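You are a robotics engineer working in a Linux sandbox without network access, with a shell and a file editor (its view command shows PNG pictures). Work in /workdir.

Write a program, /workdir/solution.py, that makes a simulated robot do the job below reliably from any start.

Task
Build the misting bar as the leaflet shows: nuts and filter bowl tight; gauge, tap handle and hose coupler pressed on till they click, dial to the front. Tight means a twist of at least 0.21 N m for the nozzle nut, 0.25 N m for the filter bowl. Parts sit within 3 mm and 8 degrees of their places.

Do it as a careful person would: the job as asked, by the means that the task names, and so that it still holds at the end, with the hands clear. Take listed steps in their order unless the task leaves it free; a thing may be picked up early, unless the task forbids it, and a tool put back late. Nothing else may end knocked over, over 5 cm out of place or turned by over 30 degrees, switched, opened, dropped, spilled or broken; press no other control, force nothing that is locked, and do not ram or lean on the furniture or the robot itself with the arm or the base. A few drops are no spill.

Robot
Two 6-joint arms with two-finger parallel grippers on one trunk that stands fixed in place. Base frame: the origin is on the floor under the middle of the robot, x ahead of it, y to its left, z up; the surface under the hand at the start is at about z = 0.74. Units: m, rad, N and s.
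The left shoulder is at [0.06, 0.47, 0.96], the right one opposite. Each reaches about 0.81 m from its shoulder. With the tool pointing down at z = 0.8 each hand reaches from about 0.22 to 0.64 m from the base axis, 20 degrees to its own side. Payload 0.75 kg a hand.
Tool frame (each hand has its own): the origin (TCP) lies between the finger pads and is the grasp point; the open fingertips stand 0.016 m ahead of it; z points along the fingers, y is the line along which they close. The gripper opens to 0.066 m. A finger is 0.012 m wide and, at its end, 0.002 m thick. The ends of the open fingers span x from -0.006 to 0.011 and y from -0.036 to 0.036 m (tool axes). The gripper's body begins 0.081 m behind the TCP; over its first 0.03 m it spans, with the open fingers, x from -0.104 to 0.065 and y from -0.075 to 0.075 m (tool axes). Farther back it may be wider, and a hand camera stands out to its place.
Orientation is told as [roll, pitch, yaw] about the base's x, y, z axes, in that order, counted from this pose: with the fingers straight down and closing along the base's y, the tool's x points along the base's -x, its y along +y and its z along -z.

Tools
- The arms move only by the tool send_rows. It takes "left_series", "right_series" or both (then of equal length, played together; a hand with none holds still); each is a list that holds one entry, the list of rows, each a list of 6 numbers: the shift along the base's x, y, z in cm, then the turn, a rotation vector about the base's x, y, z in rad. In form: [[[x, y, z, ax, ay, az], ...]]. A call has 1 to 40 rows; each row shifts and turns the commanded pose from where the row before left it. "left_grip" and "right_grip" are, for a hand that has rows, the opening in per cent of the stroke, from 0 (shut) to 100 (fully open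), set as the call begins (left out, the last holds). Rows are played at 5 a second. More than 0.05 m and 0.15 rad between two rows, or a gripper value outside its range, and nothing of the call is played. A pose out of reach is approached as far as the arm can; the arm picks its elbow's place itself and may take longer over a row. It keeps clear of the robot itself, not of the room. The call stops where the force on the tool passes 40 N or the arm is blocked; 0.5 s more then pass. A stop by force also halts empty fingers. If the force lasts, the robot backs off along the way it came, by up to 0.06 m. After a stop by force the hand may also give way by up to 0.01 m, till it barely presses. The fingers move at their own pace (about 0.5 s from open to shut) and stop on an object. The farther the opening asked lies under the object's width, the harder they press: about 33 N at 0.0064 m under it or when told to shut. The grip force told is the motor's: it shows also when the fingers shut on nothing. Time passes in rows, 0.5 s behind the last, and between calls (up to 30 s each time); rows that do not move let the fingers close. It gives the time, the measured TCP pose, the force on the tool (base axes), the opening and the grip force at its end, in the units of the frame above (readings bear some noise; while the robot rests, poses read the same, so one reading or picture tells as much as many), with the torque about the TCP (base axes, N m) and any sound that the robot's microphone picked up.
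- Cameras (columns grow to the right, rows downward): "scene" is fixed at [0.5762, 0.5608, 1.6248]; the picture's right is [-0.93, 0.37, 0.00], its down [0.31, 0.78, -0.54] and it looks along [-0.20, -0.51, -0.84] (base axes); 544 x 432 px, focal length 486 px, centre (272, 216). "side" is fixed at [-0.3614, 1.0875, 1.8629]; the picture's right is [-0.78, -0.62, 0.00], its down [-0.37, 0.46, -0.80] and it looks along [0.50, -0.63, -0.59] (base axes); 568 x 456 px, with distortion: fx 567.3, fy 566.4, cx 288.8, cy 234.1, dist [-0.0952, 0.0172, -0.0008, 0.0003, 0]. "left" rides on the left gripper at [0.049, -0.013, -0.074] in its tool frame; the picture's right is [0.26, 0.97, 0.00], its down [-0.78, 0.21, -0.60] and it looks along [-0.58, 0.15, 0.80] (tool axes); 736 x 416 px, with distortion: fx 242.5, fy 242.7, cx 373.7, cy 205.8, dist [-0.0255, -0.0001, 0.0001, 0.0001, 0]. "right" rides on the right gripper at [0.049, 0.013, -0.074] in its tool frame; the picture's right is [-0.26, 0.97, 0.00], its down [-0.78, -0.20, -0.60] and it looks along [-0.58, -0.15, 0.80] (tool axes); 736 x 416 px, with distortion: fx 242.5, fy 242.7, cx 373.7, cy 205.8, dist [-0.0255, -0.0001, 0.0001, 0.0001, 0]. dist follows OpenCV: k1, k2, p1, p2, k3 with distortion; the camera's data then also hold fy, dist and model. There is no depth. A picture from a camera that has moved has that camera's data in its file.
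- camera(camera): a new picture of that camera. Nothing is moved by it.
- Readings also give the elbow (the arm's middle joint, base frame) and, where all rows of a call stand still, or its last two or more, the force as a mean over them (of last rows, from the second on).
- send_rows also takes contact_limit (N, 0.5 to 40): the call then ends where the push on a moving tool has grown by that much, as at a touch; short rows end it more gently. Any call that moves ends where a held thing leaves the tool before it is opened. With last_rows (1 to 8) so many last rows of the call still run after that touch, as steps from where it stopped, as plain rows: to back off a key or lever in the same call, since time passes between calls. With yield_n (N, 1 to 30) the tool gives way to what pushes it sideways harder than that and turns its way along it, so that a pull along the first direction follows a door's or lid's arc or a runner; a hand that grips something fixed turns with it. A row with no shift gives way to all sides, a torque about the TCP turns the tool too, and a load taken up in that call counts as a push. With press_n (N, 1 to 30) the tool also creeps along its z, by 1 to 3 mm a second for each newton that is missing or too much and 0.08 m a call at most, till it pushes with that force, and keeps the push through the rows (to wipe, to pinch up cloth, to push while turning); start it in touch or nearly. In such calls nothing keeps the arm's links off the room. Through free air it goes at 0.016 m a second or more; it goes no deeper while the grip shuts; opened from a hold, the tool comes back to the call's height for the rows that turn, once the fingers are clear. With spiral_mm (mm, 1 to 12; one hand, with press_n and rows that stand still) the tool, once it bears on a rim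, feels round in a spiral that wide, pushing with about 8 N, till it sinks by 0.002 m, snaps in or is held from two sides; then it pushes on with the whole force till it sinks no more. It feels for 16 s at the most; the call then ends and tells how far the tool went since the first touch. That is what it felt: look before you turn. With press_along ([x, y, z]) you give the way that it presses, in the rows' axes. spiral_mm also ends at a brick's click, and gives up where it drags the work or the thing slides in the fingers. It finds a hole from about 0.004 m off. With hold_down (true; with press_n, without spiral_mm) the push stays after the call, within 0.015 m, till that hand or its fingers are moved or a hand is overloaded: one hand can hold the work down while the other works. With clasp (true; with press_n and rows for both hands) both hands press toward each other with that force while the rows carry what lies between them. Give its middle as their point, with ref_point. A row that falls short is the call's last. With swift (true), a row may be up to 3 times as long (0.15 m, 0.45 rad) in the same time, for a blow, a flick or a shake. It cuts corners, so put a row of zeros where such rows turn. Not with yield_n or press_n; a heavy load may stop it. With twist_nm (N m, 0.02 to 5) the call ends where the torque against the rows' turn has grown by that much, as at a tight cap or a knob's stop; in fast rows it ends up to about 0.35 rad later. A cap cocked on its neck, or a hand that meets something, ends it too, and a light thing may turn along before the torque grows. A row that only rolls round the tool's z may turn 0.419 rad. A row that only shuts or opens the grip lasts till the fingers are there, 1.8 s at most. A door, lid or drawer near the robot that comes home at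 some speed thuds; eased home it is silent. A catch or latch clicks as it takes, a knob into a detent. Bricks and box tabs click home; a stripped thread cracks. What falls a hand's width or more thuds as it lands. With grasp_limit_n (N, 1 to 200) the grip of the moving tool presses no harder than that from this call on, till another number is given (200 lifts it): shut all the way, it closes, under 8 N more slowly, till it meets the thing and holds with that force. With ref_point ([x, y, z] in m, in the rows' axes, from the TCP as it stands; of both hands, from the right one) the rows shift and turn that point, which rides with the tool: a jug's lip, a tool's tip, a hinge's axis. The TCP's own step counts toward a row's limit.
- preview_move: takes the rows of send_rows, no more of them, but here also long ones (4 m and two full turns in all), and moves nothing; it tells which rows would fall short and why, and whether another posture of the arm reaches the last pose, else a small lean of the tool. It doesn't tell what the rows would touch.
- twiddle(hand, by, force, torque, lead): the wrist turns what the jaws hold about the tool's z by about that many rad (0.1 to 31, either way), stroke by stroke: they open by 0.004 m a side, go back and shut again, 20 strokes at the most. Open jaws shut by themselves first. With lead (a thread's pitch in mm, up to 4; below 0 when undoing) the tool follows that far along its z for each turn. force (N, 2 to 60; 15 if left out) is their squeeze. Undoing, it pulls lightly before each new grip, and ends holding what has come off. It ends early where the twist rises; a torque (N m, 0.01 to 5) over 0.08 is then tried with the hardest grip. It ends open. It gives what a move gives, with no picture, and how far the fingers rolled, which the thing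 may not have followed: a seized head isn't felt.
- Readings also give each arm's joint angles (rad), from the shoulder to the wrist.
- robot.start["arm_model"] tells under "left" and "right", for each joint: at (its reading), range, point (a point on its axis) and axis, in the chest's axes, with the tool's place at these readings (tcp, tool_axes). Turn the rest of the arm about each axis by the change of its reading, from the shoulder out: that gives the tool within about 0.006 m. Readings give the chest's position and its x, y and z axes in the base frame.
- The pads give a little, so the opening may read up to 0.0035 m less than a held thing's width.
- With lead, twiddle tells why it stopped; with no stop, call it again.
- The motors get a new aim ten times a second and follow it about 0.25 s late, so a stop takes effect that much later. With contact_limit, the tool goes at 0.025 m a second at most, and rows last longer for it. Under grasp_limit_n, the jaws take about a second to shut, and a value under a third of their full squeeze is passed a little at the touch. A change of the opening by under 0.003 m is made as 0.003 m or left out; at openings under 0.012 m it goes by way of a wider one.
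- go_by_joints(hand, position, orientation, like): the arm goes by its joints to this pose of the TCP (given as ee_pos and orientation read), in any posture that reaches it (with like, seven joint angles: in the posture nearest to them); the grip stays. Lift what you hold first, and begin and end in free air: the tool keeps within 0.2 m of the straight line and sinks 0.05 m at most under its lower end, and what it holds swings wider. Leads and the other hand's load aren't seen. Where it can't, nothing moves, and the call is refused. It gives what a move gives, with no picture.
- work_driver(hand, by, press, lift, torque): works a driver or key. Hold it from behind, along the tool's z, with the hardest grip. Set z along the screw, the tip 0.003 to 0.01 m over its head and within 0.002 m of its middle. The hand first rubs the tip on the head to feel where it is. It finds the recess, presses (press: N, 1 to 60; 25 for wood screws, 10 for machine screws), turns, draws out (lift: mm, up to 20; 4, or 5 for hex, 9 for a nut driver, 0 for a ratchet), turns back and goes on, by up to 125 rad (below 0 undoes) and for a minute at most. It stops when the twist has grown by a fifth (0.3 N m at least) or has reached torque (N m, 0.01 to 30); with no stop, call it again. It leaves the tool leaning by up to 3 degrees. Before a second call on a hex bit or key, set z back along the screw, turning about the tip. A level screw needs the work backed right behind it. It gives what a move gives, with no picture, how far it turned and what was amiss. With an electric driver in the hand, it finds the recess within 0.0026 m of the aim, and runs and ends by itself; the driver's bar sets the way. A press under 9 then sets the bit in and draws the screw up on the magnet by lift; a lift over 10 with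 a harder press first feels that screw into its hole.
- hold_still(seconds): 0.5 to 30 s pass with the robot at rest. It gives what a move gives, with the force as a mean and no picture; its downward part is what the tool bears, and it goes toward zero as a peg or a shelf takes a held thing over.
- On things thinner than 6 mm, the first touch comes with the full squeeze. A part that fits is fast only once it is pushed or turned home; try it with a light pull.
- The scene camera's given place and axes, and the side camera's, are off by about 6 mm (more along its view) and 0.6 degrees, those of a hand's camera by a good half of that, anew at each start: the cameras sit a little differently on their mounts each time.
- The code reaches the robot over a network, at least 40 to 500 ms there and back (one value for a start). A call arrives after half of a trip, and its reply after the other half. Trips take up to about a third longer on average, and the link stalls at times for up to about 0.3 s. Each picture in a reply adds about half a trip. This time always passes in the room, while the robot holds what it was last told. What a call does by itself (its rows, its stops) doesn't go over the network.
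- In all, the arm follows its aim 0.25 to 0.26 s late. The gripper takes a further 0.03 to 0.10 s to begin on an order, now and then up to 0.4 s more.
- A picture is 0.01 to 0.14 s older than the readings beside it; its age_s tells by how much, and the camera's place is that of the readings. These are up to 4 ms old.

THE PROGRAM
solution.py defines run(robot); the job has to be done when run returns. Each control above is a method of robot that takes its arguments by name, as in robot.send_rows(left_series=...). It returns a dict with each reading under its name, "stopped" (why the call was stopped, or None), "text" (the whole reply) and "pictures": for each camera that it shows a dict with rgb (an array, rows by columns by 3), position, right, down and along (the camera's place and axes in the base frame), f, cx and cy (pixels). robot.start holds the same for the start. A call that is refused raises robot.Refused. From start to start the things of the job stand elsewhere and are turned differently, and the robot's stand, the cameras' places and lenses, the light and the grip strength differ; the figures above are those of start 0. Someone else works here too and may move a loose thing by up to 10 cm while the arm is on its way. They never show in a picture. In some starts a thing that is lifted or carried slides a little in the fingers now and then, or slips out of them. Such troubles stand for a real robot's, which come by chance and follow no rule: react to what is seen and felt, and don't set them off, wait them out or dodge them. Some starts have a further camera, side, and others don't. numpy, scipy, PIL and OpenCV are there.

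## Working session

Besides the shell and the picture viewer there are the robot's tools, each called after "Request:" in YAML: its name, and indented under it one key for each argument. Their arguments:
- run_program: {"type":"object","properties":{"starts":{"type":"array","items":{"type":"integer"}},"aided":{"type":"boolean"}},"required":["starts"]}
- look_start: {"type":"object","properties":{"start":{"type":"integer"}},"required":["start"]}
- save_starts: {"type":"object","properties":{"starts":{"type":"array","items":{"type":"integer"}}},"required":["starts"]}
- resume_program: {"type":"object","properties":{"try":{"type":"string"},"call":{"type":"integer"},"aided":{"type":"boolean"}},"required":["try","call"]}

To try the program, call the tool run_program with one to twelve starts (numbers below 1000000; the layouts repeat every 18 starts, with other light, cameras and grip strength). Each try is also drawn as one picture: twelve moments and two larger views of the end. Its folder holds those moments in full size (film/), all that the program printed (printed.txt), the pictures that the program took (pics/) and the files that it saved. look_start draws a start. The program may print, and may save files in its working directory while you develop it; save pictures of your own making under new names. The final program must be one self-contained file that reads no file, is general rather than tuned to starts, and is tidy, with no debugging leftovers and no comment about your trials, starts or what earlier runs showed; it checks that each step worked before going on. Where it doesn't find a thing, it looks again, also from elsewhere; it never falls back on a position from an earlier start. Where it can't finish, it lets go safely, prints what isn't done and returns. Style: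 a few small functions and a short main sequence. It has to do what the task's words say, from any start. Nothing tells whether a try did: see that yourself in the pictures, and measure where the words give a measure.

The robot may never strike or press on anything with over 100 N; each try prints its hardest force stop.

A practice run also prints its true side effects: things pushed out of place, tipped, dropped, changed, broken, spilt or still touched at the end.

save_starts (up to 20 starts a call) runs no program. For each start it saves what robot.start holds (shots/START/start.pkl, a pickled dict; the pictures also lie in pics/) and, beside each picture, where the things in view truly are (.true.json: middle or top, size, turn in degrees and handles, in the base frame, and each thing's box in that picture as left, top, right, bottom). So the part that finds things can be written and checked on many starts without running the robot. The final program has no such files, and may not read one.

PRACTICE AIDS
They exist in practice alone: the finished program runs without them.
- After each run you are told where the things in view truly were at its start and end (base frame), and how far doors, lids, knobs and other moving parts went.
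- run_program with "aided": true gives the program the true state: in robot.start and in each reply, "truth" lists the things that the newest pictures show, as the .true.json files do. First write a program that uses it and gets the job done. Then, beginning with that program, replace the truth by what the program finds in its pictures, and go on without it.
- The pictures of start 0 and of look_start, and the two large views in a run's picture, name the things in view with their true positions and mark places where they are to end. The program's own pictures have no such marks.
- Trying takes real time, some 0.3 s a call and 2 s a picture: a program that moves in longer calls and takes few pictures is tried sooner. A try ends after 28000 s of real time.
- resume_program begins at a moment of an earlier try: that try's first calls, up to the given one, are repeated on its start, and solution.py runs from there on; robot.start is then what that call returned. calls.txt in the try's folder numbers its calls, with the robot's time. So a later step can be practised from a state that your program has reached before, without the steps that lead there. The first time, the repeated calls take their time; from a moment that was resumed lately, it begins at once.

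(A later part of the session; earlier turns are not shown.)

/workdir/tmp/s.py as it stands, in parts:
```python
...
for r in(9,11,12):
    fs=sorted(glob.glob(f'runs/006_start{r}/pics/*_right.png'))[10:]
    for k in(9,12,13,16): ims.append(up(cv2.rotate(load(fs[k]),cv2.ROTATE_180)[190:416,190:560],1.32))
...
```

```bash
cd /workdir; cat src/e_find.py; cat dev/off.py
```

```text
# ---------------------------------------------------------------- finding parts

UNLIKELY = 0.75  # the weight of a pose that is upside down, leans on something or has been tried before


def misfit(seen, due, darkest=0.55):
    """From 0 to 1, how unlike the colour due a colour is, whatever the light on it."""
    light, light_due = seen.mean(-1), due.mean(-1)
    hue, hue_due = seen - light[..., None], due - light_due[..., None]
    k = np.clip((hue * hue_due).sum(-1) / ((hue_due ** 2).sum(-1) + 1), 0.85 * darkest, 1.6)[..., None]
    off_hue = norm(hue - k * hue_due) / (4 + 0.07 * light + 0.18 * norm(k * hue_due))
    off_light = (light - np.clip(light, darkest * light_due, 1.3 * light_due + 12)) / (8 + 0.08 * light)
    return 1 - np.exp(-off_hue ** 2 - off_light ** 2)


class Patch:
    """A square of a view round a point, to compare with shapes drawn there."""
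    SIZE = 45

    def __init__(self, view, centre, radius, scene):
        self.eye = view.C[:3, 3]
        across = unit(np.cross(centre - self.eye, view.C[:3, 0]))
        self.axes = np.array([across, unit(np.cross(centre - self.eye, across))])
        self.cell = radius / (self.SIZE // 2)
        X = centre + (np.indices((self.SIZE, self.SIZE))[::-1].reshape(2, -1).T * self.cell - radius) @ self.axes
        self.rays, self.seen = unit(X - self.eye), view.sample(view.rgb, view.pixels(X))
        self.free = view.shows(view.pixels(X))
        who, self.far, N = scene.cast(self.eye, self.rays)
        self.plain, self.gains = np.where(who >= 0, misfit(self.seen, shade(scene, who, N), 0.5), 0.8), {}

    def compare(self, shape):
        """How much better the shape explains the pixels, how many it explains, and how many it covers."""
        who, far, N = shape.cast(self.eye, self.rays)
        front = (far < self.far) & self.free
        wrong = misfit(self.seen[front], shade(shape, who[front], N[front]))
        return np.array([(self.plain[front] - wrong).sum(), (1 - wrong).sum(), front.sum()])

    def light(self, shape):
        """How bright the shape shows, as a share of its brightness in the open."""
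        who, far, N = shape.cast(self.eye, self.rays)
        front = (far < self.far) & self.free
        seen, due = self.seen[front], shade(shape, who[front], N[front])
        alike = misfit(seen, due, 0.25) < 0.5
        if alike.sum() <= 0.3 * len(alike):
            return 1
        return np.clip(np.median(seen[alike].sum(1) / due[alike].sum(1)), 0.3, 1)

    def slide(self, shape, shifts):
        """Roughly how much better the shape explains the pixels at each of these shifts."""
        who, far, _ = shape.cast(self.eye, self.rays)
        total, square = 0, (self.SIZE, self.SIZE)
        for rgb in set(map(tuple, shape.rgb)):
            if rgb not in self.gains:
                gain = (self.plain - misfit(self.seen, np.array(rgb), 0.45)) * self.free
                self.gains[rgb] = gain.reshape(square).astype(np.float32)
            stencil = ((far < self.far) & (shape.rgb == rgb).all(1)[who]).reshape(square).astype(np.float32)
            total = total + cv2.filter2D(self.gains[rgb], -1, stencil, borderType=cv2.BORDER_CONSTANT)
        return View.sample(total, shifts @ self.axes.T / self.cell + self.SIZE // 2)


def blobs(view, kind, scene):
    """Points on the table under the patches of a kind's colour that the scene does not explain."""
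    rgb, eye = view.rgb[::2, ::2], view.C[:3, 3]
    mask = (misfit(rgb, np.array(kind.colour, np.float32), 0.4) < 0.5) & (view.free[::2, ::2] > 0)
    rays = view.rays(np.argwhere(mask)[:, ::-1] * 2.)
    X = eye + rays * (kind.key_height - eye[2]) / np.minimum(rays[:, 2:], -0.01)
    keep = (norm(X - eye) < 0.42) & on_table(X)
    who, _, N = scene.cast(eye, rays[keep])
    keep[keep] = (who >= 0) & (misfit(rgb[mask][keep], shade(scene, who, N), 0.5) > 0.6)
    mask[mask] = keep
    mask = cv2.morphologyEx(mask.astype(np.uint8), cv2.MORPH_OPEN, np.ones((2, 2), np.uint8))
    _, _, stats, middles = cv2.connectedComponentsWithStats(mask)
    rays = view.rays(middles[1:] * 2 - 1)
    far = (kind.key_height - eye[2]) / np.minimum(rays[:, 2], -0.01)
    area = stats[1:, 4] * (2 * far / view.lens['f']) ** 2
    return [(a, point) for a, point in zip(area, eye + rays * far[:, None]) if a > 25 * MM ** 2]


def refine(kind, M, views, scene, prior, spans=(6, 4, 3, 3, 2), light=1):
    """The part's pose fitted to its edges in the views, and the share of them that was met."""
    shape = kind.shape.lit(light)
    motion, _, share, _ = align(views, lambda v, m: v.edges(shape.at(m @ M), scene, 0.012),
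                                apply(M, kind.middle), prior, spans)
    return motion @ M, share


def nearby(scene, point, reach=0.07):
    """The solids that may show round a point."""
    near = norm(scene.pose[:, :3, 3] - point) < scene.radius + reach
    return Shape([scene.solids[j] for j in np.flatnonzero(near)])


def on_table(X):
    return (np.abs(X[..., 0] + 0.04) < 0.21) & (np.abs(X[..., 1]) < 0.59)


def ground(X):
    """The height of the mat or the table under points."""
    return np.where((np.abs(X[..., 0] + 0.05) < 0.17) & (np.abs(X[..., 1]) < 0.44), 0, TABLE_Z * MM)


def seeing(views, point, most=4):
    """The nearest views that show a point."""
    near = [v for v in views if v.shows(v.pixels(point)) and norm(v.C[:3, 3] - point) < 0.45]
    return sorted(near, key=lambda v: norm(v.C[:3, 3] - point))[:most]


def resting_poses(kind, rests, point, patches, scene):
    """For each of these ways of resting, the few poses near a point that suit the patches' colours best."""
    steps = np.linspace(-0.7, 0.7, 21) * kind.extent
    eye = point * [1, 1, 0] + 5 * UP
    floor = point * [1, 1, 0] + np.stack(np.meshgrid(steps, steps, [0]), -1).reshape(-1, 3)
    top = eye[2] - scene.cast(eye, unit(floor - eye))[1]
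    floor[:, 2] = np.where(np.abs(top) < 0.03, top, ground(floor))
    places = np.r_[floor, np.minimum(floor, [1, 1, 3.5 * MM])]
    guesses = []
    for R, height in rests:
        centre = np.r_[point[:2], height]
        shape = kind.shape.at(pose(R, centre - R @ kind.middle))
        gains = sum(patch.slide(shape, places + UP * height - centre) for patch in patches)
        guesses.append((gains.max(), pose(R, places[gains.argmax()] + UP * height - R @ kind.middle)))
    chosen = []
    for _, M in sorted(guesses, key=lambda guess: -guess[0]):
        alike = [other for other in chosen if norm(M[2, :3] - other[2, :3]) < 0.01]
        if len(alike) < 3 and all(kind.turn_between(M, other) > 0.5 for other in alike):
            chosen.append(M)
    return chosen


def recognise(kind, point, views, scene, fallen):
    """The poses near a point in which the views show a part of this kind, each as (merit, kind, pose).

    A part that has fallen may also lean on something."""
    def colours(M):
        gain, good, covered = sum(patch.compare(kind.shape.at(M)) for patch in patches)
        return gain / len(patches) * (patches[0].cell / MM) ** 2, good / (covered + 5)

    props, scene, views, found = Shape(scene.solids[2:]), nearby(scene, point), seeing(views, point), []
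    patches = [Patch(v, point, 1.7 * kind.extent, scene) for v in views]
    guesses = [(1, M) for M in resting_poses(kind, kind.rests, point, patches, scene)] if views else []
    if views and fallen and props.distance(point[None], 0.1) < kind.extent + 5 * MM:
        guesses += [(UNLIKELY, M) for M in resting_poses(kind, kind.propped, point, patches, scene)[:8]]
    for weight, M in guesses:
        if colours(M)[1] > 0.4:
            tilt = 0.005 if abs(M[2, 2]) > 0.99 else 0.15
            M, share = refine(kind, M, views, scene, spread(3 * MM, [tilt, tilt, 0.2]))
            gain, match = colours(M)
            supported = weight == 1 or abs(props.distance(apply(M, kind.hull))) < 3 * MM
            if share > 0.42 and match > 0.55 and gain > 80 and supported and on_table(M[:3, 3]):
                found.append((gain * share * weight * (UNLIKELY if M[2, 2] < -0.9 else 1), kind, M))
    return found


def detect(kind, views, scene, fallen):
    """The parts of a kind that the views may show on the table, each as (merit, kind, pose)."""
    found, tried = [], []
    for _, point in sorted((blob for v in views for blob in blobs(v, kind, scene)), key=lambda blob: -blob[0]):
        if all(norm((point - other)[:2]) > 0.6 * kind.extent for other in tried):
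            here = recognise(kind, point, views, scene, fallen)
            found += here
            tried += [point] + [apply(M, kind.middle) for _, _, M in here]
    return found
import os,sys,pickle,glob,time,json
exec(open('/workdir/dev/build.py').read())
import core
from core import *
from tools import sheet,up
core.log=core.tlog=lambda *a:None
core.note_fit=lambda *a:None
def rundir(name): return glob.glob('/workdir/runs/'+name if '*' in name else '/workdir/runs/'+name.replace('_','_start'))[0]
def entries(name):
    d=rundir(name); out=[]; f=open(d+'/views.pkl','rb')
    while True:
        try: out.append(pickle.load(f))
        except Exception: break
    for e in out: e['dir']=d; e['n']=e['lens']['call']
    return out
def view_of(e):
    rgb=cv2.imread(e['dir']+'/p%04d.png'%e['n'])[...,::-1]; V=View(dict(e['lens'],rgb=rgb),e['C'])
    V.free=np.unpackbits(e['free']).reshape(V.free.shape); return V
def bench_of(e=None):
    b=Bench.__new__(Bench); b.bar=np.eye(4); b.bands=[ORANGE,BLUE,ORANGE,BLUE]; b.parts=[]; b.tried=[]
    if e and 'parts' in e:
        b.bar=e['bar']
        for n,M,f in e['parts']: b.parts.append(Part(KINDS[n],M)); b.parts[-1].fitted=f; b.parts[-1].pose=M
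    return b
def truth(start):
    f=sorted(glob.glob(f'/workdir/shots/{start%18}/**/*scene*.true.json',recursive=True))[0]; T=json.load(open(f))['things']
    m=T[0]; B=pose(rz(np.radians(m['yaw']+90)),(m['centre'][0],m['centre'][1],0.748))
    return [(t['name'],apply(inv(B),t['centre']),t['tilt']) for t in T[1:]]
class Fake:
    def __init__(s): s.start=pickle.load(open('/workdir/shots/4/start.pkl','rb'))
def restored(name,k):
    return restore(Fake(),rundir(name)+'/state_%02d.pkl'%k)[0]
```

```bash
cd /workdir; python mk.py final; grep -c DEV solution.py; grep -nE "log\(|dump\(|note_fit|note_look|trace\(|setback\(|open\(" solution.py; cp solution.py final_v2.py; cp -r src src_v3
```

```text
1856 lines
unused [] long []
0
27:    s, c = np.linalg.norm(w), (np.trace(R) - 1) / 2
471:        return np.clip(np.round(100 * np.log(colours[:, ::2] / colours[:, 1:2])), -60, 60).astype(int) + 60
741:        blur = np.sqrt(np.trace(doubt[:3, :3]) / 0.2 ** 2 + np.trace(doubt[3:, 3:])) * view.lens['f']
1254:                    options.append((np.log(yaws[k] - yaws[first] + 0.01) - 1.2 * abs(lean) - 0.2 * arm.parked,
```

Request:
run_program:
  starts: [102,103,104,105,106,107,108,109,110,111,112,113]

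```text
start 102: the program ran to its end; ended at 1738 s after 949 calls; force stops 0; side effects: none; picture: runs/040_start102/film.png
truly, at the start (base frame, m): misting manifold middle [0.495, -0.08, 0.78], turned -90.0 degrees; tip strainer middle [0.41, 0.353, 0.762], turned 176.0 degrees; misting nozzle middle [0.426, 0.3, 0.756], turned -169.0 degrees; tip strainer middle [0.594, 0.183, 0.762], turned -65.0 degrees; misting nozzle middle [0.503, 0.288, 0.76], turned 99.0 degrees; tip strainer middle [0.386, 0.237, 0.762], turned -1.0 degrees; misting nozzle middle [0.312, 0.264, 0.76], turned 38.0 degrees; tip strainer middle [0.55, 0.205, 0.765], turned -90.0 degrees; misting nozzle middle [0.37, 0.291, 0.76], turned -63.0 degrees; sealing ring middle [0.465, -0.38, 0.759], turned -90.0 degrees; filter screen middle [0.538, -0.504, 0.775], turned 43.0 degrees; nozzle nut middle [0.555, 0.326, 0.761], turned -59.0 degrees; nozzle nut middle [0.599, 0.268, 0.761], turned 35.0 degrees; nozzle nut middle [0.369, 0.159, 0.761], turned -103.0 degrees; nozzle nut middle [0.302, 0.312, 0.761], turned -159.0 degrees; filter bowl middle [0.323, -0.432, 0.776], turned -41.0 degrees
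truly, at the end (base frame, m): misting manifold middle [0.493, -0.079, 0.78], turned -90.0 degrees; tip strainer middle [0.491, 0.132, 0.803], turned 145.0 degrees; misting nozzle middle [0.491, 0.017, 0.823], turned 44.0 degrees; tip strainer middle [0.491, 0.017, 0.803], turned -81.0 degrees; misting nozzle middle [0.492, -0.041, 0.823], turned -38.0 degrees; tip strainer middle [0.491, 0.075, 0.803], turned 30.0 degrees; misting nozzle middle [0.491, 0.132, 0.823], turned 37.0 degrees; tip strainer middle [0.492, -0.041, 0.803], turned -135.0 degrees; misting nozzle middle [0.491, 0.075, 0.823], turned -48.0 degrees; sealing ring middle [0.492, -0.114, 0.796], turned -8.0 degrees; filter screen middle [0.493, -0.114, 0.821], turned 88.0 degrees; nozzle nut middle [0.492, 0.075, 0.811], turned -90.0 degrees; nozzle nut middle [0.492, 0.017, 0.811], turned -20.0 degrees; nozzle nut middle [0.492, -0.041, 0.811], turned 117.0 degrees; nozzle nut middle [0.491, 0.133, 0.811], turned 166.0 degrees; filter bowl middle [0.493, -0.114, 0.826], turned 87.0 degrees
The misting bar is built.

start 103: the program ran to its end; ended at 1802 s after 941 calls; force stops 0; side effects: none; picture: runs/040_start103/film.png
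truly, at the start (base frame, m): misting manifold middle [0.484, -0.126, 0.78], turned -90.0 degrees; tip strainer middle [0.323, 0.12, 0.762], turned 56.0 degrees; misting nozzle middle [0.351, 0.289, 0.76], turned -4.0 degrees; tip strainer middle [0.518, 0.265, 0.762], turned -85.0 degrees; misting nozzle middle [0.412, 0.125, 0.76], turned -2.0 degrees; tip strainer middle [0.469, 0.283, 0.762], turned -112.0 degrees; misting nozzle middle [0.375, 0.108, 0.76], turned -116.0 degrees; tip strainer middle [0.571, 0.134, 0.762], turned 81.0 degrees; misting nozzle middle [0.36, 0.252, 0.756], turned 55.0 degrees; sealing ring middle [0.453, -0.426, 0.759], turned -90.0 degrees; filter screen middle [0.558, -0.616, 0.767], turned 118.0 degrees; nozzle nut middle [0.566, 0.302, 0.761], turned 66.0 degrees; nozzle nut middle [0.419, 0.276, 0.761], turned -90.0 degrees; nozzle nut middle [0.581, 0.199, 0.761], turned 169.0 degrees; nozzle nut middle [0.308, 0.282, 0.761], turned -11.0 degrees; filter bowl middle [0.305, -0.44, 0.776], turned 180.0 degrees
truly, at the end (base frame, m): misting manifold middle [0.481, -0.127, 0.78], turned -90.0 degrees; tip strainer middle [0.481, -0.032, 0.803], turned 39.0 degrees; misting nozzle middle [0.482, -0.032, 0.823], turned 128.0 degrees; tip strainer middle [0.481, -0.09, 0.803], turned -28.0 degrees; misting nozzle middle [0.48, 0.027, 0.823], turned 39.0 degrees; tip strainer middle [0.48, 0.085, 0.803], turned -127.0 degrees; misting nozzle middle [0.481, 0.084, 0.823], turned -118.0 degrees; tip strainer middle [0.481, 0.027, 0.803], turned 65.0 degrees; misting nozzle middle [0.482, -0.09, 0.823], turned 158.0 degrees; sealing ring middle [0.481, -0.162, 0.796], turned -40.0 degrees; filter screen middle [0.481, -0.163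, 0.821], turned 178.0 degrees; nozzle nut middle [0.481, 0.027, 0.811], turned 10.0 degrees; nozzle nut middle [0.481, 0.085, 0.811], turned -122.0 degrees; nozzle nut middle [0.481, -0.031, 0.811], turned 161.0 degrees; nozzle nut middle [0.481, -0.089, 0.811], turned 94.0 degrees; filter bowl middle [0.482, -0.162, 0.826], turned -159.0 degrees
The misting bar is built.

start 104: the program ran to its end; ended at 1891 s after 1097 calls; force stops 0; side effects: none; picture: runs/040_start104/film.png
truly, at the start (base frame, m): misting manifold middle [0.545, -0.08, 0.78], turned -90.0 degrees; tip strainer middle [0.42, 0.205, 0.765], turned -90.0 degrees; misting nozzle middle [0.48, 0.328, 0.76], turned -26.0 degrees; tip strainer middle [0.381, 0.32, 0.762], turned -106.0 degrees; misting nozzle middle [0.637, 0.154, 0.76], turned -133.0 degrees; tip strainer middle [0.589, 0.237, 0.76], turned -145.0 degrees; misting nozzle middle [0.443, 0.168, 0.76], turned -6.0 degrees; tip strainer middle [0.439, 0.303, 0.762], turned 39.0 degrees; misting nozzle middle [0.646, 0.26, 0.76], turned 145.0 degrees; sealing ring middle [0.515, -0.38, 0.759], turned -90.0 degrees; filter screen middle [0.605, -0.493, 0.775], turned -21.0 degrees; nozzle nut middle [0.363, 0.214, 0.761], turned 125.0 degrees; nozzle nut middle [0.362, 0.274, 0.761], turned -18.0 degrees; nozzle nut middle [0.54, 0.322, 0.761], turned -90.0 degrees; nozzle nut middle [0.642, 0.353, 0.761], turned 20.0 degrees; filter bowl middle [0.629, -0.387, 0.776], turned -91.0 degrees
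truly, at the end (base frame, m): misting manifold middle [0.538, -0.078, 0.78], turned -89.0 degrees; tip strainer middle [0.537, -0.04, 0.803], turned 163.0 degrees; misting nozzle middle [0.533, 0.133, 0.823], turned -41.0 degrees; tip strainer middle [0.535, 0.075, 0.803], turned 106.0 degrees; misting nozzle middle [0.537, -0.04, 0.823], turned -120.0 degrees; tip strainer middle [0.536, 0.017, 0.803], turned 92.0 degrees; misting nozzle middle [0.536, 0.017, 0.823], turned -112.0 degrees; tip strainer middle [0.534, 0.133, 0.803], turned 39.0 degrees; misting nozzle middle [0.535, 0.076, 0.823], turned 114.0 degrees; sealing ring middle [0.54, -0.114, 0.796], turned -58.0 degrees; filter screen middle [0.539, -0.113, 0.821], turned 12.0 degrees; nozzle nut middle [0.536, 0.018, 0.811], turned -135.0 degrees; nozzle nut middle [0.537, -0.04, 0.811], turned 51.0 degrees; nozzle nut middle [0.533, 0.134, 0.811], turned -151.0 degrees; nozzle nut middle [0.535, 0.076, 0.811], turned -32.0 degrees; filter bowl middle [0.539, -0.113, 0.826], turned -98.0 degrees
the nozzle nut does not show in the hand as it was taken
The misting bar is built.

start 105: the program ran to its end; ended at 1874 s after 1120 calls; force stops 0; side effects: none; picture: runs/040_start105/film.png
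truly, at the start (base frame, m): misting manifold middle [0.536, -0.067, 0.78], turned -92.0 degrees; tip strainer middle [0.577, 0.355, 0.762], turned 180.0 degrees; misting nozzle middle [0.381, 0.258, 0.756], turned -73.0 degrees; tip strainer middle [0.362, 0.191, 0.762], turned 144.0 degrees; misting nozzle middle [0.645, 0.325, 0.76], turned -43.0 degrees; tip strainer middle [0.374, 0.32, 0.762], turned 64.0 degrees; misting nozzle middle [0.564, 0.249, 0.759], turned 160.0 degrees; tip strainer middle [0.637, 0.175, 0.762], turned 70.0 degrees; misting nozzle middle [0.582, 0.306, 0.76], turned 26.0 degrees; sealing ring middle [0.496, -0.366, 0.759], turned -92.0 degrees; filter screen middle [0.62, -0.557, 0.767], turned -91.0 degrees; nozzle nut middle [0.437, 0.171, 0.761], turned 156.0 degrees; nozzle nut middle [0.484, 0.337, 0.761], turned -92.0 degrees; nozzle nut middle [0.534, 0.356, 0.761], turned 28.0 degrees; nozzle nut middle [0.652, 0.279, 0.761], turned 83.0 degrees; filter bowl middle [0.609, -0.383, 0.776], turned 172.0 degrees
truly, at the end (base frame, m): misting manifold middle [0.531, -0.067, 0.78], turned -91.0 degrees; tip strainer middle [0.535, 0.087, 0.803], turned 150.0 degrees; misting nozzle middle [0.533, 0.029, 0.823], turned -101.0 degrees; misting nozzle middle [0.535, 0.087, 0.823], turned -73.0 degrees; tip strainer middle [0.531, -0.029, 0.803], turned -161.0 degrees; misting nozzle middle [0.535, 0.145, 0.823], turned 135.0 degrees; tip strainer middle [0.533, 0.029, 0.803], turned 55.0 degrees; misting nozzle middle [0.531, -0.029, 0.823], turned 67.0 degrees; sealing ring middle [0.53, -0.103, 0.796], turned -65.0 degrees; nozzle nut middle [0.532, -0.029, 0.811], turned 23.0 degrees; nozzle nut middle [0.534, 0.087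, 0.811], turned -141.0 degrees; nozzle nut middle [0.536, 0.145, 0.811], turned -15.0 degrees; nozzle nut middle [0.533, 0.029, 0.811], turned 33.0 degrees; filter bowl middle [0.53, -0.102, 0.826], turned -166.0 degrees; pressure gauge middle [0.529, -0.172, 0.821], turned -91.0 degrees; tap handle middle [0.528, -0.228, 0.808], turned 89.0 degrees
the left arm was stopped: stopped in row 7 (left hand): the held thing left the tool; the commanded pose is now the measured one
The misting bar is built.

start 106: the program ran to its end; ended at 1940 s after 943 calls; force stops 0; side effects: none; picture: runs/040_start106/film.png
truly, at the start (base frame, m): misting manifold middle [0.495, -0.03, 0.78], turned -90.0 degrees; tip strainer middle [0.37, 0.255, 0.765], turned -90.0 degrees; misting nozzle middle [0.355, 0.288, 0.759], turned 4.0 degrees; tip strainer middle [0.598, 0.404, 0.762], turned 35.0 degrees; misting nozzle middle [0.546, 0.464, 0.748], turned 48.0 degrees; tip strainer middle [0.313, 0.33, 0.762], turned 67.0 degrees; misting nozzle middle [0.315, 0.234, 0.76], turned 170.0 degrees; tip strainer middle [0.47, 0.29, 0.762], turned -178.0 degrees; misting nozzle middle [0.59, 0.364, 0.76], turned 158.0 degrees; sealing ring middle [0.465, -0.33, 0.759], turned -90.0 degrees; filter screen middle [0.491, -0.492, 0.767], turned -140.0 degrees; nozzle nut middle [0.435, 0.367, 0.761], turned 73.0 degrees; nozzle nut middle [0.406, 0.208, 0.761], turned -125.0 degrees; nozzle nut middle [0.367, 0.368, 0.761], turned 127.0 degrees; nozzle nut middle [0.502, 0.401, 0.761], turned 67.0 degrees; filter bowl middle [0.325, -0.328, 0.776], turned -178.0 degrees
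truly, at the end (base frame, m): misting manifold middle [0.493, -0.029, 0.78], turned -90.0 degrees; tip strainer middle [0.493, 0.01, 0.803], turned 150.0 degrees; misting nozzle middle [0.492, 0.067, 0.823], turned 55.0 degrees; tip strainer middle [0.492, 0.125, 0.803], turned -11.0 degrees; misting nozzle middle [0.493, 0.009, 0.823], turned 87.0 degrees; tip strainer middle [0.492, 0.183, 0.803], turned 67.0 degrees; misting nozzle middle [0.492, 0.183, 0.823], turned 177.0 degrees; tip strainer middle [0.493, 0.067, 0.803], turned -164.0 degrees; misting nozzle middle [0.492, 0.125, 0.823], turned 126.0 degrees; sealing ring middle [0.492, -0.064, 0.796], turned -33.0 degrees; filter screen middle [0.493, -0.063, 0.821], turned -94.0 degrees; nozzle nut middle [0.492, 0.183, 0.811], turned 44.0 degrees; nozzle nut middle [0.492, 0.067, 0.811], turned -130.0 degrees; nozzle nut middle [0.493, 0.009, 0.811], turned -62.0 degrees; nozzle nut middle [0.492, 0.125, 0.811], turned 10.0 degrees; filter bowl middle [0.493, -0.064, 0.826], turned 160.0 degrees
The misting bar is built.

start 107: the program ran to its end; ended at 2113 s after 1022 calls; force stops 0; side effects: none; picture: runs/040_start107/film.png
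truly, at the start (base frame, m): misting manifold middle [0.545, -0.08, 0.78], turned -90.0 degrees; tip strainer middle [0.477, 0.239, 0.762], turned 178.0 degrees; misting nozzle middle [0.4, 0.16, 0.76], turned 79.0 degrees; tip strainer middle [0.45, 0.335, 0.762], turned -149.0 degrees; misting nozzle middle [0.502, 0.345, 0.76], turned 80.0 degrees; tip strainer middle [0.65, 0.17, 0.762], turned 18.0 degrees; misting nozzle middle [0.374, 0.214, 0.76], turned 159.0 degrees; tip strainer middle [0.461, 0.287, 0.762], turned -1.0 degrees; misting nozzle middle [0.366, 0.26, 0.76], turned 118.0 degrees; sealing ring middle [0.515, -0.38, 0.759], turned -90.0 degrees; filter screen middle [0.517, -0.556, 0.767], turned 141.0 degrees; nozzle nut middle [0.643, 0.267, 0.761], turned -100.0 degrees; nozzle nut middle [0.545, 0.336, 0.761], turned -81.0 degrees; nozzle nut middle [0.369, 0.323, 0.761], turned 42.0 degrees; nozzle nut middle [0.638, 0.353, 0.761], turned -171.0 degrees; filter bowl middle [0.605, -0.38, 0.776], turned -90.0 degrees
truly, at the end (base frame, m): misting manifold middle [0.543, -0.078, 0.78], turned -90.0 degrees; tip strainer middle [0.542, 0.075, 0.803], turned -153.0 degrees; misting nozzle middle [0.541, 0.134, 0.823], turned 77.0 degrees; misting nozzle middle [0.542, 0.076, 0.823], turned 92.0 degrees; tip strainer middle [0.542, 0.018, 0.803], turned 2.0 degrees; misting nozzle middle [0.542, 0.018, 0.823], turned 35.0 degrees; tip strainer middle [0.541, 0.134, 0.803], turned -16.0 degrees; misting nozzle middle [0.542, -0.04, 0.823], turned -125.0 degrees; sealing ring middle [0.544, -0.113, 0.796], turned -66.0 degrees; filter screen middle [0.543, -0.113, 0.821], turned 175.0 degrees; nozzle nut middle [0.542, 0.018, 0.811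], turned -165.0 degrees; nozzle nut middle [0.541, 0.134, 0.811], turned -113.0 degrees; nozzle nut middle [0.543, -0.04, 0.811], turned 124.0 degrees; nozzle nut middle [0.542, 0.076, 0.811], turned 136.0 degrees; filter bowl middle [0.543, -0.113, 0.826], turned -98.0 degrees; pressure gauge middle [0.543, -0.183, 0.821], turned -90.0 degrees
The misting bar is built.

start 108: the program ran to its end; ended at 1936 s after 1105 calls; force stops 0; side effects: none; picture: runs/040_start108/film.png
truly, at the start (base frame, m): misting manifold middle [0.545, -0.08, 0.78], turned -90.0 degrees; tip strainer middle [0.39, 0.259, 0.762], turned 159.0 degrees; misting nozzle middle [0.377, 0.158, 0.76], turned -176.0 degrees; tip strainer middle [0.437, 0.237, 0.76], turned 154.0 degrees; misting nozzle middle [0.431, 0.154, 0.76], turned -37.0 degrees; tip strainer middle [0.565, 0.238, 0.761], turned 68.0 degrees; misting nozzle middle [0.361, 0.212, 0.76], turned -118.0 degrees; tip strainer middle [0.647, 0.194, 0.762], turned 134.0 degrees; misting nozzle middle [0.591, 0.298, 0.76], turned 14.0 degrees; sealing ring middle [0.515, -0.38, 0.759], turned -90.0 degrees; filter screen middle [0.583, -0.562, 0.767], turned 117.0 degrees; nozzle nut middle [0.432, 0.356, 0.761], turned -164.0 degrees; nozzle nut middle [0.48, 0.322, 0.761], turned -90.0 degrees; nozzle nut middle [0.54, 0.322, 0.761], turned -90.0 degrees; nozzle nut middle [0.638, 0.312, 0.761], turned 12.0 degrees; filter bowl middle [0.637, -0.355, 0.776], turned 174.0 degrees
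truly, at the end (base frame, m): misting manifold middle [0.543, -0.08, 0.78], turned -90.0 degrees; misting nozzle middle [0.542, 0.017, 0.823], turned -74.0 degrees; tip strainer middle [0.543, 0.017, 0.803], turned 6.0 degrees; misting nozzle middle [0.542, 0.074, 0.823], turned -127.0 degrees; tip strainer middle [0.543, -0.041, 0.803], turned -59.0 degrees; misting nozzle middle [0.542, 0.133, 0.823], turned -105.0 degrees; tip strainer middle [0.542, 0.074, 0.803], turned 119.0 degrees; misting nozzle middle [0.544, -0.041, 0.823], turned 133.0 degrees; sealing ring middle [0.543, -0.115, 0.796], turned -75.0 degrees; filter screen middle [0.544, -0.115, 0.821], turned 148.0 degrees; nozzle nut middle [0.543, -0.042, 0.811], turned -83.0 degrees; nozzle nut middle [0.543, 0.016, 0.811], turned -22.0 degrees; nozzle nut middle [0.543, 0.132, 0.811], turned -123.0 degrees; nozzle nut middle [0.543, 0.074, 0.811], turned -56.0 degrees; filter bowl middle [0.543, -0.115, 0.826], turned -179.0 degrees; pressure gauge middle [0.544, -0.185, 0.821], turned -89.0 degrees
the blue nozzle is not where it was seen
the blue nozzle did not stay as it was set down
The misting bar is built.

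start 109: the program ran to its end; ended at 1718 s after 949 calls; force stops 0; side effects: none; picture: runs/040_start109/film.png
truly, at the start (base frame, m): misting manifold middle [0.498, -0.021, 0.78], turned -90.0 degrees; tip strainer middle [0.354, 0.295, 0.762], turned -147.0 degrees; misting nozzle middle [0.472, 0.288, 0.76], turned -99.0 degrees; tip strainer middle [0.597, 0.305, 0.762], turned 137.0 degrees; misting nozzle middle [0.411, 0.23, 0.76], turned 1.0 degrees; tip strainer middle [0.326, 0.353, 0.762], turned 107.0 degrees; misting nozzle middle [0.513, 0.298, 0.76], turned -48.0 degrees; tip strainer middle [0.594, 0.234, 0.762], turned -72.0 degrees; misting nozzle middle [0.449, 0.389, 0.76], turned 113.0 degrees; sealing ring middle [0.471, -0.322, 0.759], turned -90.0 degrees; filter screen middle [0.571, -0.503, 0.767], turned -98.0 degrees; nozzle nut middle [0.332, 0.4, 0.761], turned -59.0 degrees; nozzle nut middle [0.303, 0.291, 0.761], turned -110.0 degrees; nozzle nut middle [0.501, 0.376, 0.761], turned -172.0 degrees; nozzle nut middle [0.582, 0.385, 0.761], turned -30.0 degrees; filter bowl middle [0.59, -0.34, 0.776], turned 79.0 degrees
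truly, at the end (base frame, m): misting manifold middle [0.497, -0.021, 0.78], turned -89.0 degrees; tip strainer middle [0.495, 0.133, 0.803], turned -120.0 degrees; misting nozzle middle [0.497, 0.075, 0.823], turned -57.0 degrees; tip strainer middle [0.497, 0.075, 0.803], turned 106.0 degrees; misting nozzle middle [0.497, 0.017, 0.823], turned 44.0 degrees; tip strainer middle [0.495, 0.191, 0.803], turned 106.0 degrees; misting nozzle middle [0.495, 0.192, 0.823], turned 10.0 degrees; tip strainer middle [0.497, 0.017, 0.803], turned -89.0 degrees; misting nozzle middle [0.495, 0.133, 0.823], turned 97.0 degrees; sealing ring middle [0.497, -0.056, 0.796], turned -74.0 degrees; filter screen middle [0.498, -0.056, 0.821], turned -53.0 degrees; nozzle nut middle [0.495, 0.191, 0.811], turned -103.0 degrees; nozzle nut middle [0.497, 0.017, 0.811], turned 2.0 degrees; nozzle nut middle [0.496, 0.133, 0.811], turned 142.0 degrees; nozzle nut middle [0.496, 0.075, 0.811], turned -63.0 degrees; filter bowl middle [0.498, -0.056, 0.826], turned 102.0 degrees
The misting bar is built.

start 110: the program ran to its end; ended at 1888 s after 953 calls; force stops 0; side effects: none; picture: runs/040_start110/film.png
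truly, at the start (base frame, m): misting manifold middle [0.495, -0.08, 0.78], turned -90.0 degrees; tip strainer middle [0.346, 0.163, 0.762], turned -74.0 degrees; misting nozzle middle [0.324, 0.311, 0.76], turned 91.0 degrees; tip strainer middle [0.512, 0.241, 0.762], turned 154.0 degrees; misting nozzle middle [0.6, 0.232, 0.76], turned 37.0 degrees; tip strainer middle [0.596, 0.184, 0.762], turned -159.0 degrees; misting nozzle middle [0.319, 0.27, 0.76], turned -158.0 degrees; tip strainer middle [0.473, 0.238, 0.76], turned 67.0 degrees; misting nozzle middle [0.519, 0.298, 0.756], turned 173.0 degrees; sealing ring middle [0.465, -0.38, 0.759], turned -90.0 degrees; filter screen middle [0.52, -0.542, 0.767], turned 62.0 degrees; nozzle nut middle [0.315, 0.21, 0.761], turned -162.0 degrees; nozzle nut middle [0.434, 0.313, 0.761], turned 25.0 degrees; nozzle nut middle [0.49, 0.322, 0.761], turned -90.0 degrees; nozzle nut middle [0.599, 0.292, 0.761], turned 12.0 degrees; filter bowl middle [0.324, -0.367, 0.776], turned 178.0 degrees
truly, at the end (base frame, m): misting manifold middle [0.494, -0.081, 0.78], turned -90.0 degrees; tip strainer middle [0.495, 0.131, 0.803], turned -60.0 degrees; misting nozzle middle [0.494, 0.131, 0.823], turned 89.0 degrees; tip strainer middle [0.494, 0.074, 0.803], turned 168.0 degrees; misting nozzle middle [0.494, 0.074, 0.823], turned 19.0 degrees; tip strainer middle [0.494, 0.016, 0.803], turned -176.0 degrees; misting nozzle middle [0.494, 0.016, 0.823], turned -29.0 degrees; tip strainer middle [0.494, -0.042, 0.803], turned -61.0 degrees; misting nozzle middle [0.494, -0.042, 0.823], turned 144.0 degrees; sealing ring middle [0.494, -0.115, 0.796], turned -20.0 degrees; filter screen middle [0.495, -0.115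, 0.821], turned 108.0 degrees; nozzle nut middle [0.494, 0.131, 0.811], turned -163.0 degrees; nozzle nut middle [0.494, 0.073, 0.811], turned -6.0 degrees; nozzle nut middle [0.494, -0.043, 0.811], turned -36.0 degrees; nozzle nut middle [0.494, 0.015, 0.811], turned -40.0 degrees; filter bowl middle [0.494, -0.116, 0.826], turned -176.0 degrees
the blue nozzle did not stay as it was set down
The misting bar is built.

start 111: the program ran to its end; ended at 1987 s after 1124 calls; force stops 0; side effects: none; picture: runs/040_start111/film.png
truly, at the start (base frame, m): misting manifold middle [0.545, -0.03, 0.78], turned -90.0 degrees; tip strainer middle [0.404, 0.221, 0.762], turned 38.0 degrees; misting nozzle middle [0.404, 0.279, 0.759], turned -51.0 degrees; tip strainer middle [0.373, 0.344, 0.762], turned -154.0 degrees; misting nozzle middle [0.463, 0.216, 0.76], turned 15.0 degrees; tip strainer middle [0.497, 0.292, 0.762], turned -52.0 degrees; misting nozzle middle [0.645, 0.241, 0.76], turned 137.0 degrees; tip strainer middle [0.64, 0.382, 0.762], turned 82.0 degrees; misting nozzle middle [0.626, 0.333, 0.76], turned 125.0 degrees; sealing ring middle [0.515, -0.33, 0.759], turned -90.0 degrees; filter screen middle [0.514, -0.516, 0.767], turned 108.0 degrees; nozzle nut middle [0.42, 0.372, 0.761], turned -90.0 degrees; nozzle nut middle [0.359, 0.273, 0.761], turned -171.0 degrees; nozzle nut middle [0.54, 0.372, 0.761], turned -90.0 degrees; nozzle nut middle [0.472, 0.355, 0.761], turned -68.0 degrees; filter bowl middle [0.641, -0.303, 0.776], turned 168.0 degrees
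truly, at the end (base frame, m): misting manifold middle [0.543, -0.03, 0.78], turned -90.0 degrees; tip strainer middle [0.543, 0.008, 0.803], turned -133.0 degrees; misting nozzle middle [0.543, 0.066, 0.823], turned 15.0 degrees; tip strainer middle [0.543, 0.124, 0.803], turned -156.0 degrees; misting nozzle middle [0.543, 0.008, 0.823], turned -24.0 degrees; tip strainer middle [0.543, 0.066, 0.803], turned -38.0 degrees; misting nozzle middle [0.543, 0.182, 0.823], turned 135.0 degrees; misting nozzle middle [0.543, 0.124, 0.823], turned 62.0 degrees; sealing ring middle [0.543, -0.066, 0.796], turned -46.0 degrees; filter screen middle [0.544, -0.065, 0.821], turned -177.0 degrees; nozzle nut middle [0.543, 0.124, 0.811], turned -121.0 degrees; nozzle nut middle [0.543, 0.008, 0.811], turned 43.0 degrees; nozzle nut middle [0.543, 0.182, 0.811], turned -120.0 degrees; nozzle nut middle [0.543, 0.066, 0.811], turned -91.0 degrees; filter bowl middle [0.543, -0.065, 0.826], turned -170.0 degrees; pressure gauge middle [0.543, -0.135, 0.821], turned -90.0 degrees
the blue nozzle is not where it was seen
no grasp gets at the orange nozzle
no grasp gets at the orange nozzle
no grasp gets at the orange nozzle
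The misting bar is built.

start 112: the program ran to its end; ended at 1635 s after 878 calls; force stops 0; side effects: none; picture: runs/040_start112/film.png
truly, at the start (base frame, m): misting manifold middle [0.445, -0.03, 0.78], turned -90.0 degrees; tip strainer middle [0.31, 0.409, 0.762], turned 147.0 degrees; misting nozzle middle [0.269, 0.406, 0.76], turned 122.0 degrees; tip strainer middle [0.296, 0.283, 0.762], turned -10.0 degrees; misting nozzle middle [0.276, 0.359, 0.76], turned 93.0 degrees; tip strainer middle [0.296, 0.33, 0.762], turned -10.0 degrees; misting nozzle middle [0.535, 0.313, 0.76], turned -36.0 degrees; tip strainer middle [0.329, 0.223, 0.762], turned 79.0 degrees; misting nozzle middle [0.536, 0.203, 0.76], turned -18.0 degrees; sealing ring middle [0.415, -0.33, 0.759], turned -90.0 degrees; filter screen middle [0.454, -0.396, 0.775], turned -80.0 degrees; nozzle nut middle [0.273, 0.212, 0.761], turned 58.0 degrees; nozzle nut middle [0.38, 0.372, 0.761], turned -90.0 degrees; nozzle nut middle [0.44, 0.372, 0.761], turned -90.0 degrees; nozzle nut middle [0.5, 0.372, 0.761], turned -90.0 degrees; filter bowl middle [0.318, -0.261, 0.776], turned -177.0 degrees
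truly, at the end (base frame, m): misting manifold middle [0.443, -0.03, 0.78], turned -90.0 degrees; tip strainer middle [0.442, 0.124, 0.803], turned 117.0 degrees; misting nozzle middle [0.442, 0.182, 0.823], turned 106.0 degrees; tip strainer middle [0.443, 0.066, 0.803], turned -10.0 degrees; misting nozzle middle [0.442, 0.124, 0.823], turned 77.0 degrees; tip strainer middle [0.442, 0.182, 0.803], turned -10.0 degrees; misting nozzle middle [0.443, 0.066, 0.823], turned -82.0 degrees; tip strainer middle [0.443, 0.008, 0.803], turned 108.0 degrees; misting nozzle middle [0.443, 0.008, 0.823], turned -20.0 degrees; sealing ring middle [0.444, -0.065, 0.796], turned -19.0 degrees; filter screen middle [0.443, -0.065, 0.821], turned -49.0 degrees; nozzle nut middle [0.443, 0.066, 0.811], turned 44.0 degrees; nozzle nut middle [0.443, 0.124, 0.811], turned -136.0 degrees; nozzle nut middle [0.443, 0.182, 0.811], turned -135.0 degrees; nozzle nut middle [0.443, 0.008, 0.811], turned -139.0 degrees; filter bowl middle [0.444, -0.065, 0.826], turned 175.0 degrees
The misting bar is built.

start 113: the program ran to its end; ended at 1725 s after 852 calls; force stops 0; side effects: none; picture: runs/040_start113/film.png
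truly, at the start (base frame, m): misting manifold middle [0.445, 0.02, 0.78], turned -90.0 degrees; tip strainer middle [0.531, 0.357, 0.762], turned 106.0 degrees; misting nozzle middle [0.264, 0.417, 0.76], turned 94.0 degrees; tip strainer middle [0.46, 0.413, 0.762], turned 178.0 degrees; misting nozzle middle [0.286, 0.272, 0.76], turned 85.0 degrees; tip strainer middle [0.44, 0.305, 0.765], turned -90.0 degrees; misting nozzle middle [0.279, 0.334, 0.76], turned -73.0 degrees; tip strainer middle [0.5, 0.305, 0.765], turned -90.0 degrees; misting nozzle middle [0.527, 0.399, 0.76], turned -139.0 degrees; sealing ring middle [0.415, -0.28, 0.759], turned -90.0 degrees; filter screen middle [0.446, -0.46, 0.767], turned -138.0 degrees; nozzle nut middle [0.332, 0.272, 0.761], turned 127.0 degrees; nozzle nut middle [0.319, 0.396, 0.761], turned 129.0 degrees; nozzle nut middle [0.463, 0.457, 0.761], turned 60.0 degrees; nozzle nut middle [0.535, 0.444, 0.761], turned -72.0 degrees; filter bowl middle [0.527, -0.237, 0.776], turned -84.0 degrees
truly, at the end (base frame, m): misting manifold middle [0.443, 0.02, 0.78], turned -90.0 degrees; misting nozzle middle [0.442, 0.116, 0.823], turned 122.0 degrees; tip strainer middle [0.442, 0.232, 0.803], turned 162.0 degrees; misting nozzle middle [0.442, 0.174, 0.823], turned 128.0 degrees; tip strainer middle [0.443, 0.116, 0.803], turned -121.0 degrees; misting nozzle middle [0.442, 0.232, 0.823], turned -74.0 degrees; misting nozzle middle [0.443, 0.058, 0.823], turned -135.0 degrees; sealing ring middle [0.443, -0.015, 0.796], turned -60.0 degrees; filter screen middle [0.444, -0.014, 0.821], turned -92.0 degrees; nozzle nut middle [0.443, 0.116, 0.811], turned 159.0 degrees; nozzle nut middle [0.443, 0.058,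 0.811], turned 128.0 degrees; nozzle nut middle [0.442, 0.232, 0.811], turned 14.0 degrees; nozzle nut middle [0.443, 0.174, 0.811], turned -133.0 degrees; filter bowl middle [0.443, -0.015, 0.826], turned -78.0 degrees; pressure gauge middle [0.444, -0.085, 0.821], turned -90.0 degrees; tap handle middle [0.444, -0.141, 0.808], turned -90.0 degrees
the left arm was stopped: stopped in row 30 (left hand): the held thing left the tool; the commanded pose is now the measured one
The misting bar is built.
```

View /workdir/runs/040_start102/film.png

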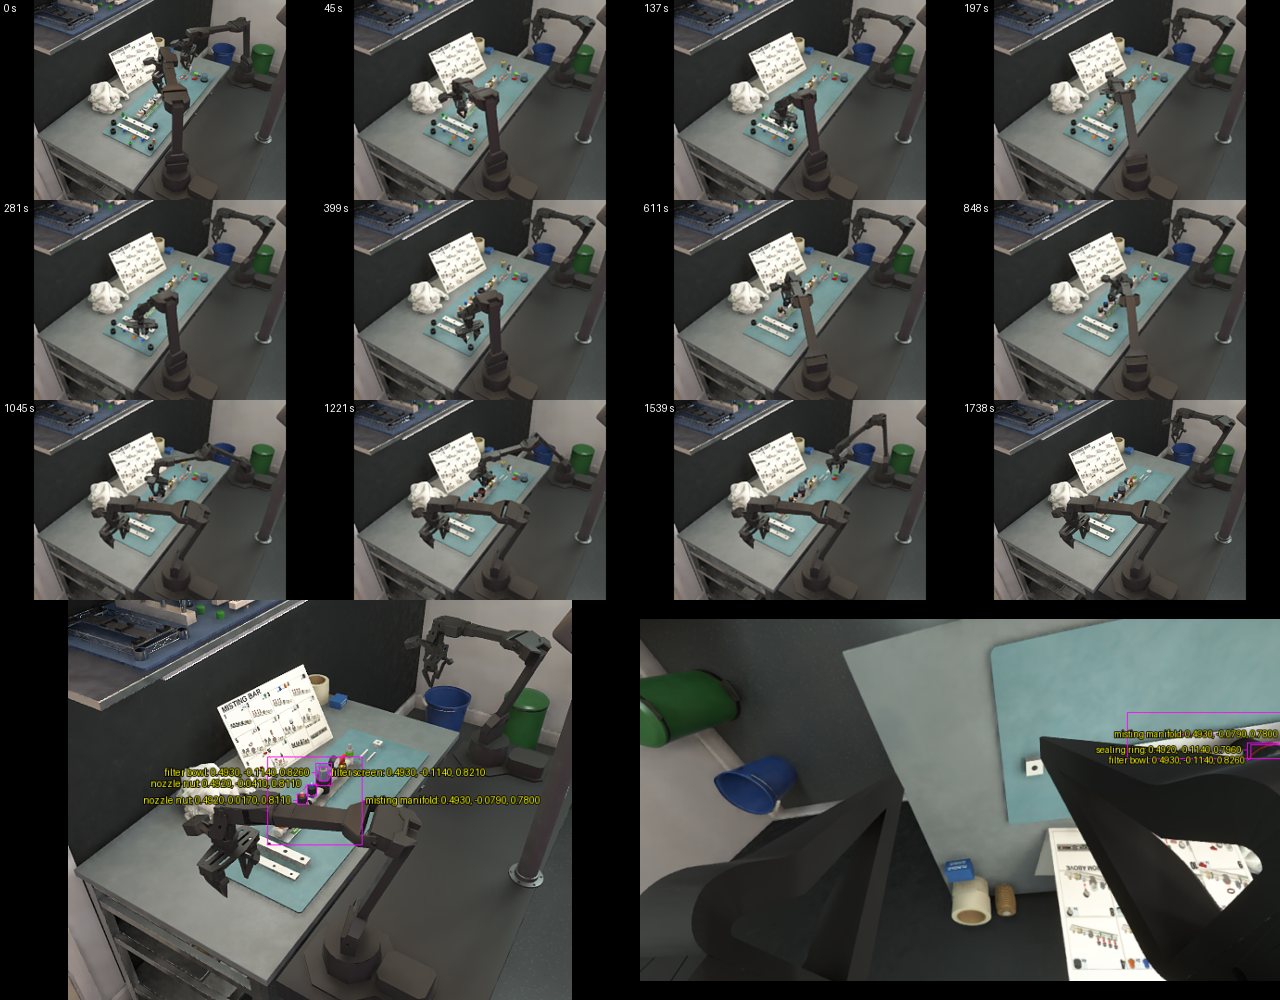

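```bash
cd /workdir; ls runs/040_start102 runs/040_start102/film; ls runs/040_start102/pics | tail -5; tail -12 runs/040_start102/calls.txt | cut -c1-300; cat tmp/m.py
```

```text
runs/040_start102:
calls.txt
film
film.png
pics
printed.txt
solution.py

runs/040_start102/film:
00_0s.png
01_45s.png
02_137s.png
03_197s.png
04_281s.png
05_399s.png
06_611s.png
07_848s.png
08_1045s.png
09_1221s.png
10_1539s.png
11_1738s.png
969_right.png
977_right.json
977_right.png
990_right.json
990_right.png
938 1721.3 s send_rows
939 1722.8 s send_rows
940 1724.2 s send_rows
941 1725.7 s send_rows
942 1727.2 s send_rows
943 1728.6 s send_rows
944 1729.9 s send_rows
945 1730.0 s camera
946 1731.5 s send_rows
947 1732.8 s send_rows
948 1734.4 s send_rows
949 1738.1 s send_rows
import sys,glob,cv2,numpy as np
run=sys.argv[1]; names=sys.argv[2].split(','); cols=int(sys.argv[3]) if len(sys.argv)>3 else 3; crop=len(sys.argv)>4
ims=[]
for n in names:
    f=glob.glob(f'/workdir/runs/{run.replace("_","_start")}/pics/{int(n):03d}_*.png')[0]; im=cv2.imread(f)
    im=cv2.resize(im[90:350,240:500],None,fx=2,fy=2,interpolation=cv2.INTER_CUBIC) if crop else cv2.resize(im,(552,312),interpolation=cv2.INTER_AREA)
    cv2.putText(im,n,(4,18),0,.6,(0,255,255),2); ims.append(im)
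while len(ims)%cols: ims.append(ims[0]*0)
cv2.imwrite('/workdir/tmp/a.png',np.vstack([np.hstack(ims[i:i+cols]) for i in range(0,len(ims),cols)]))
```

```bash
cd /workdir; cat > tmp/ends.py <<'E'
import sys,glob,cv2,numpy as np,os,re
run=sys.argv[1]; ims=[]; sc=[]
for d in sorted(glob.glob(f'/workdir/runs/{run}_start*'),key=lambda d:int(d.split('start')[-1])):
    fs=sorted(glob.glob(d+'/pics/*_right.png'),key=lambda f:int(os.path.basename(f).split('_')[0]))
    im=cv2.imread(fs[-1])[20:330,160:640]; cv2.putText(im,d.split('start')[-1],(4,18),0,.6,(0,255,255),2); ims.append(im)
    f=sorted(glob.glob(d+'/film/11_*'))[0]; s=cv2.imread(f)
    hsv=cv2.cvtColor(s,cv2.COLOR_BGR2HSV)
    sc.append((s,d.split('start')[-1]))
while len(ims)%3: ims.append(ims[0]*0)
cv2.imwrite('/workdir/tmp/a.png',np.vstack([np.hstack(ims[i:i+3]) for i in range(0,len(ims),3)]))
out=[]
for s,n in sc:
    h,w=s.shape[:2]; c=cv2.resize(s[int(h*.22):int(h*.72),int(w*.3):int(w*.75)],(480,420),interpolation=cv2.INTER_CUBIC); cv2.putText(c,n,(4,18),0,.6,(0,255,255),2); out.append(c)
while len(out)%4: out.append(out[0]*0)
cv2.imwrite('/workdir/tmp/b.png',np.vstack([np.hstack(out[i:i+4]) for i in range(0,len(out),4)]))
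E
python tmp/ends.py 040
```

```text
(no output)
```

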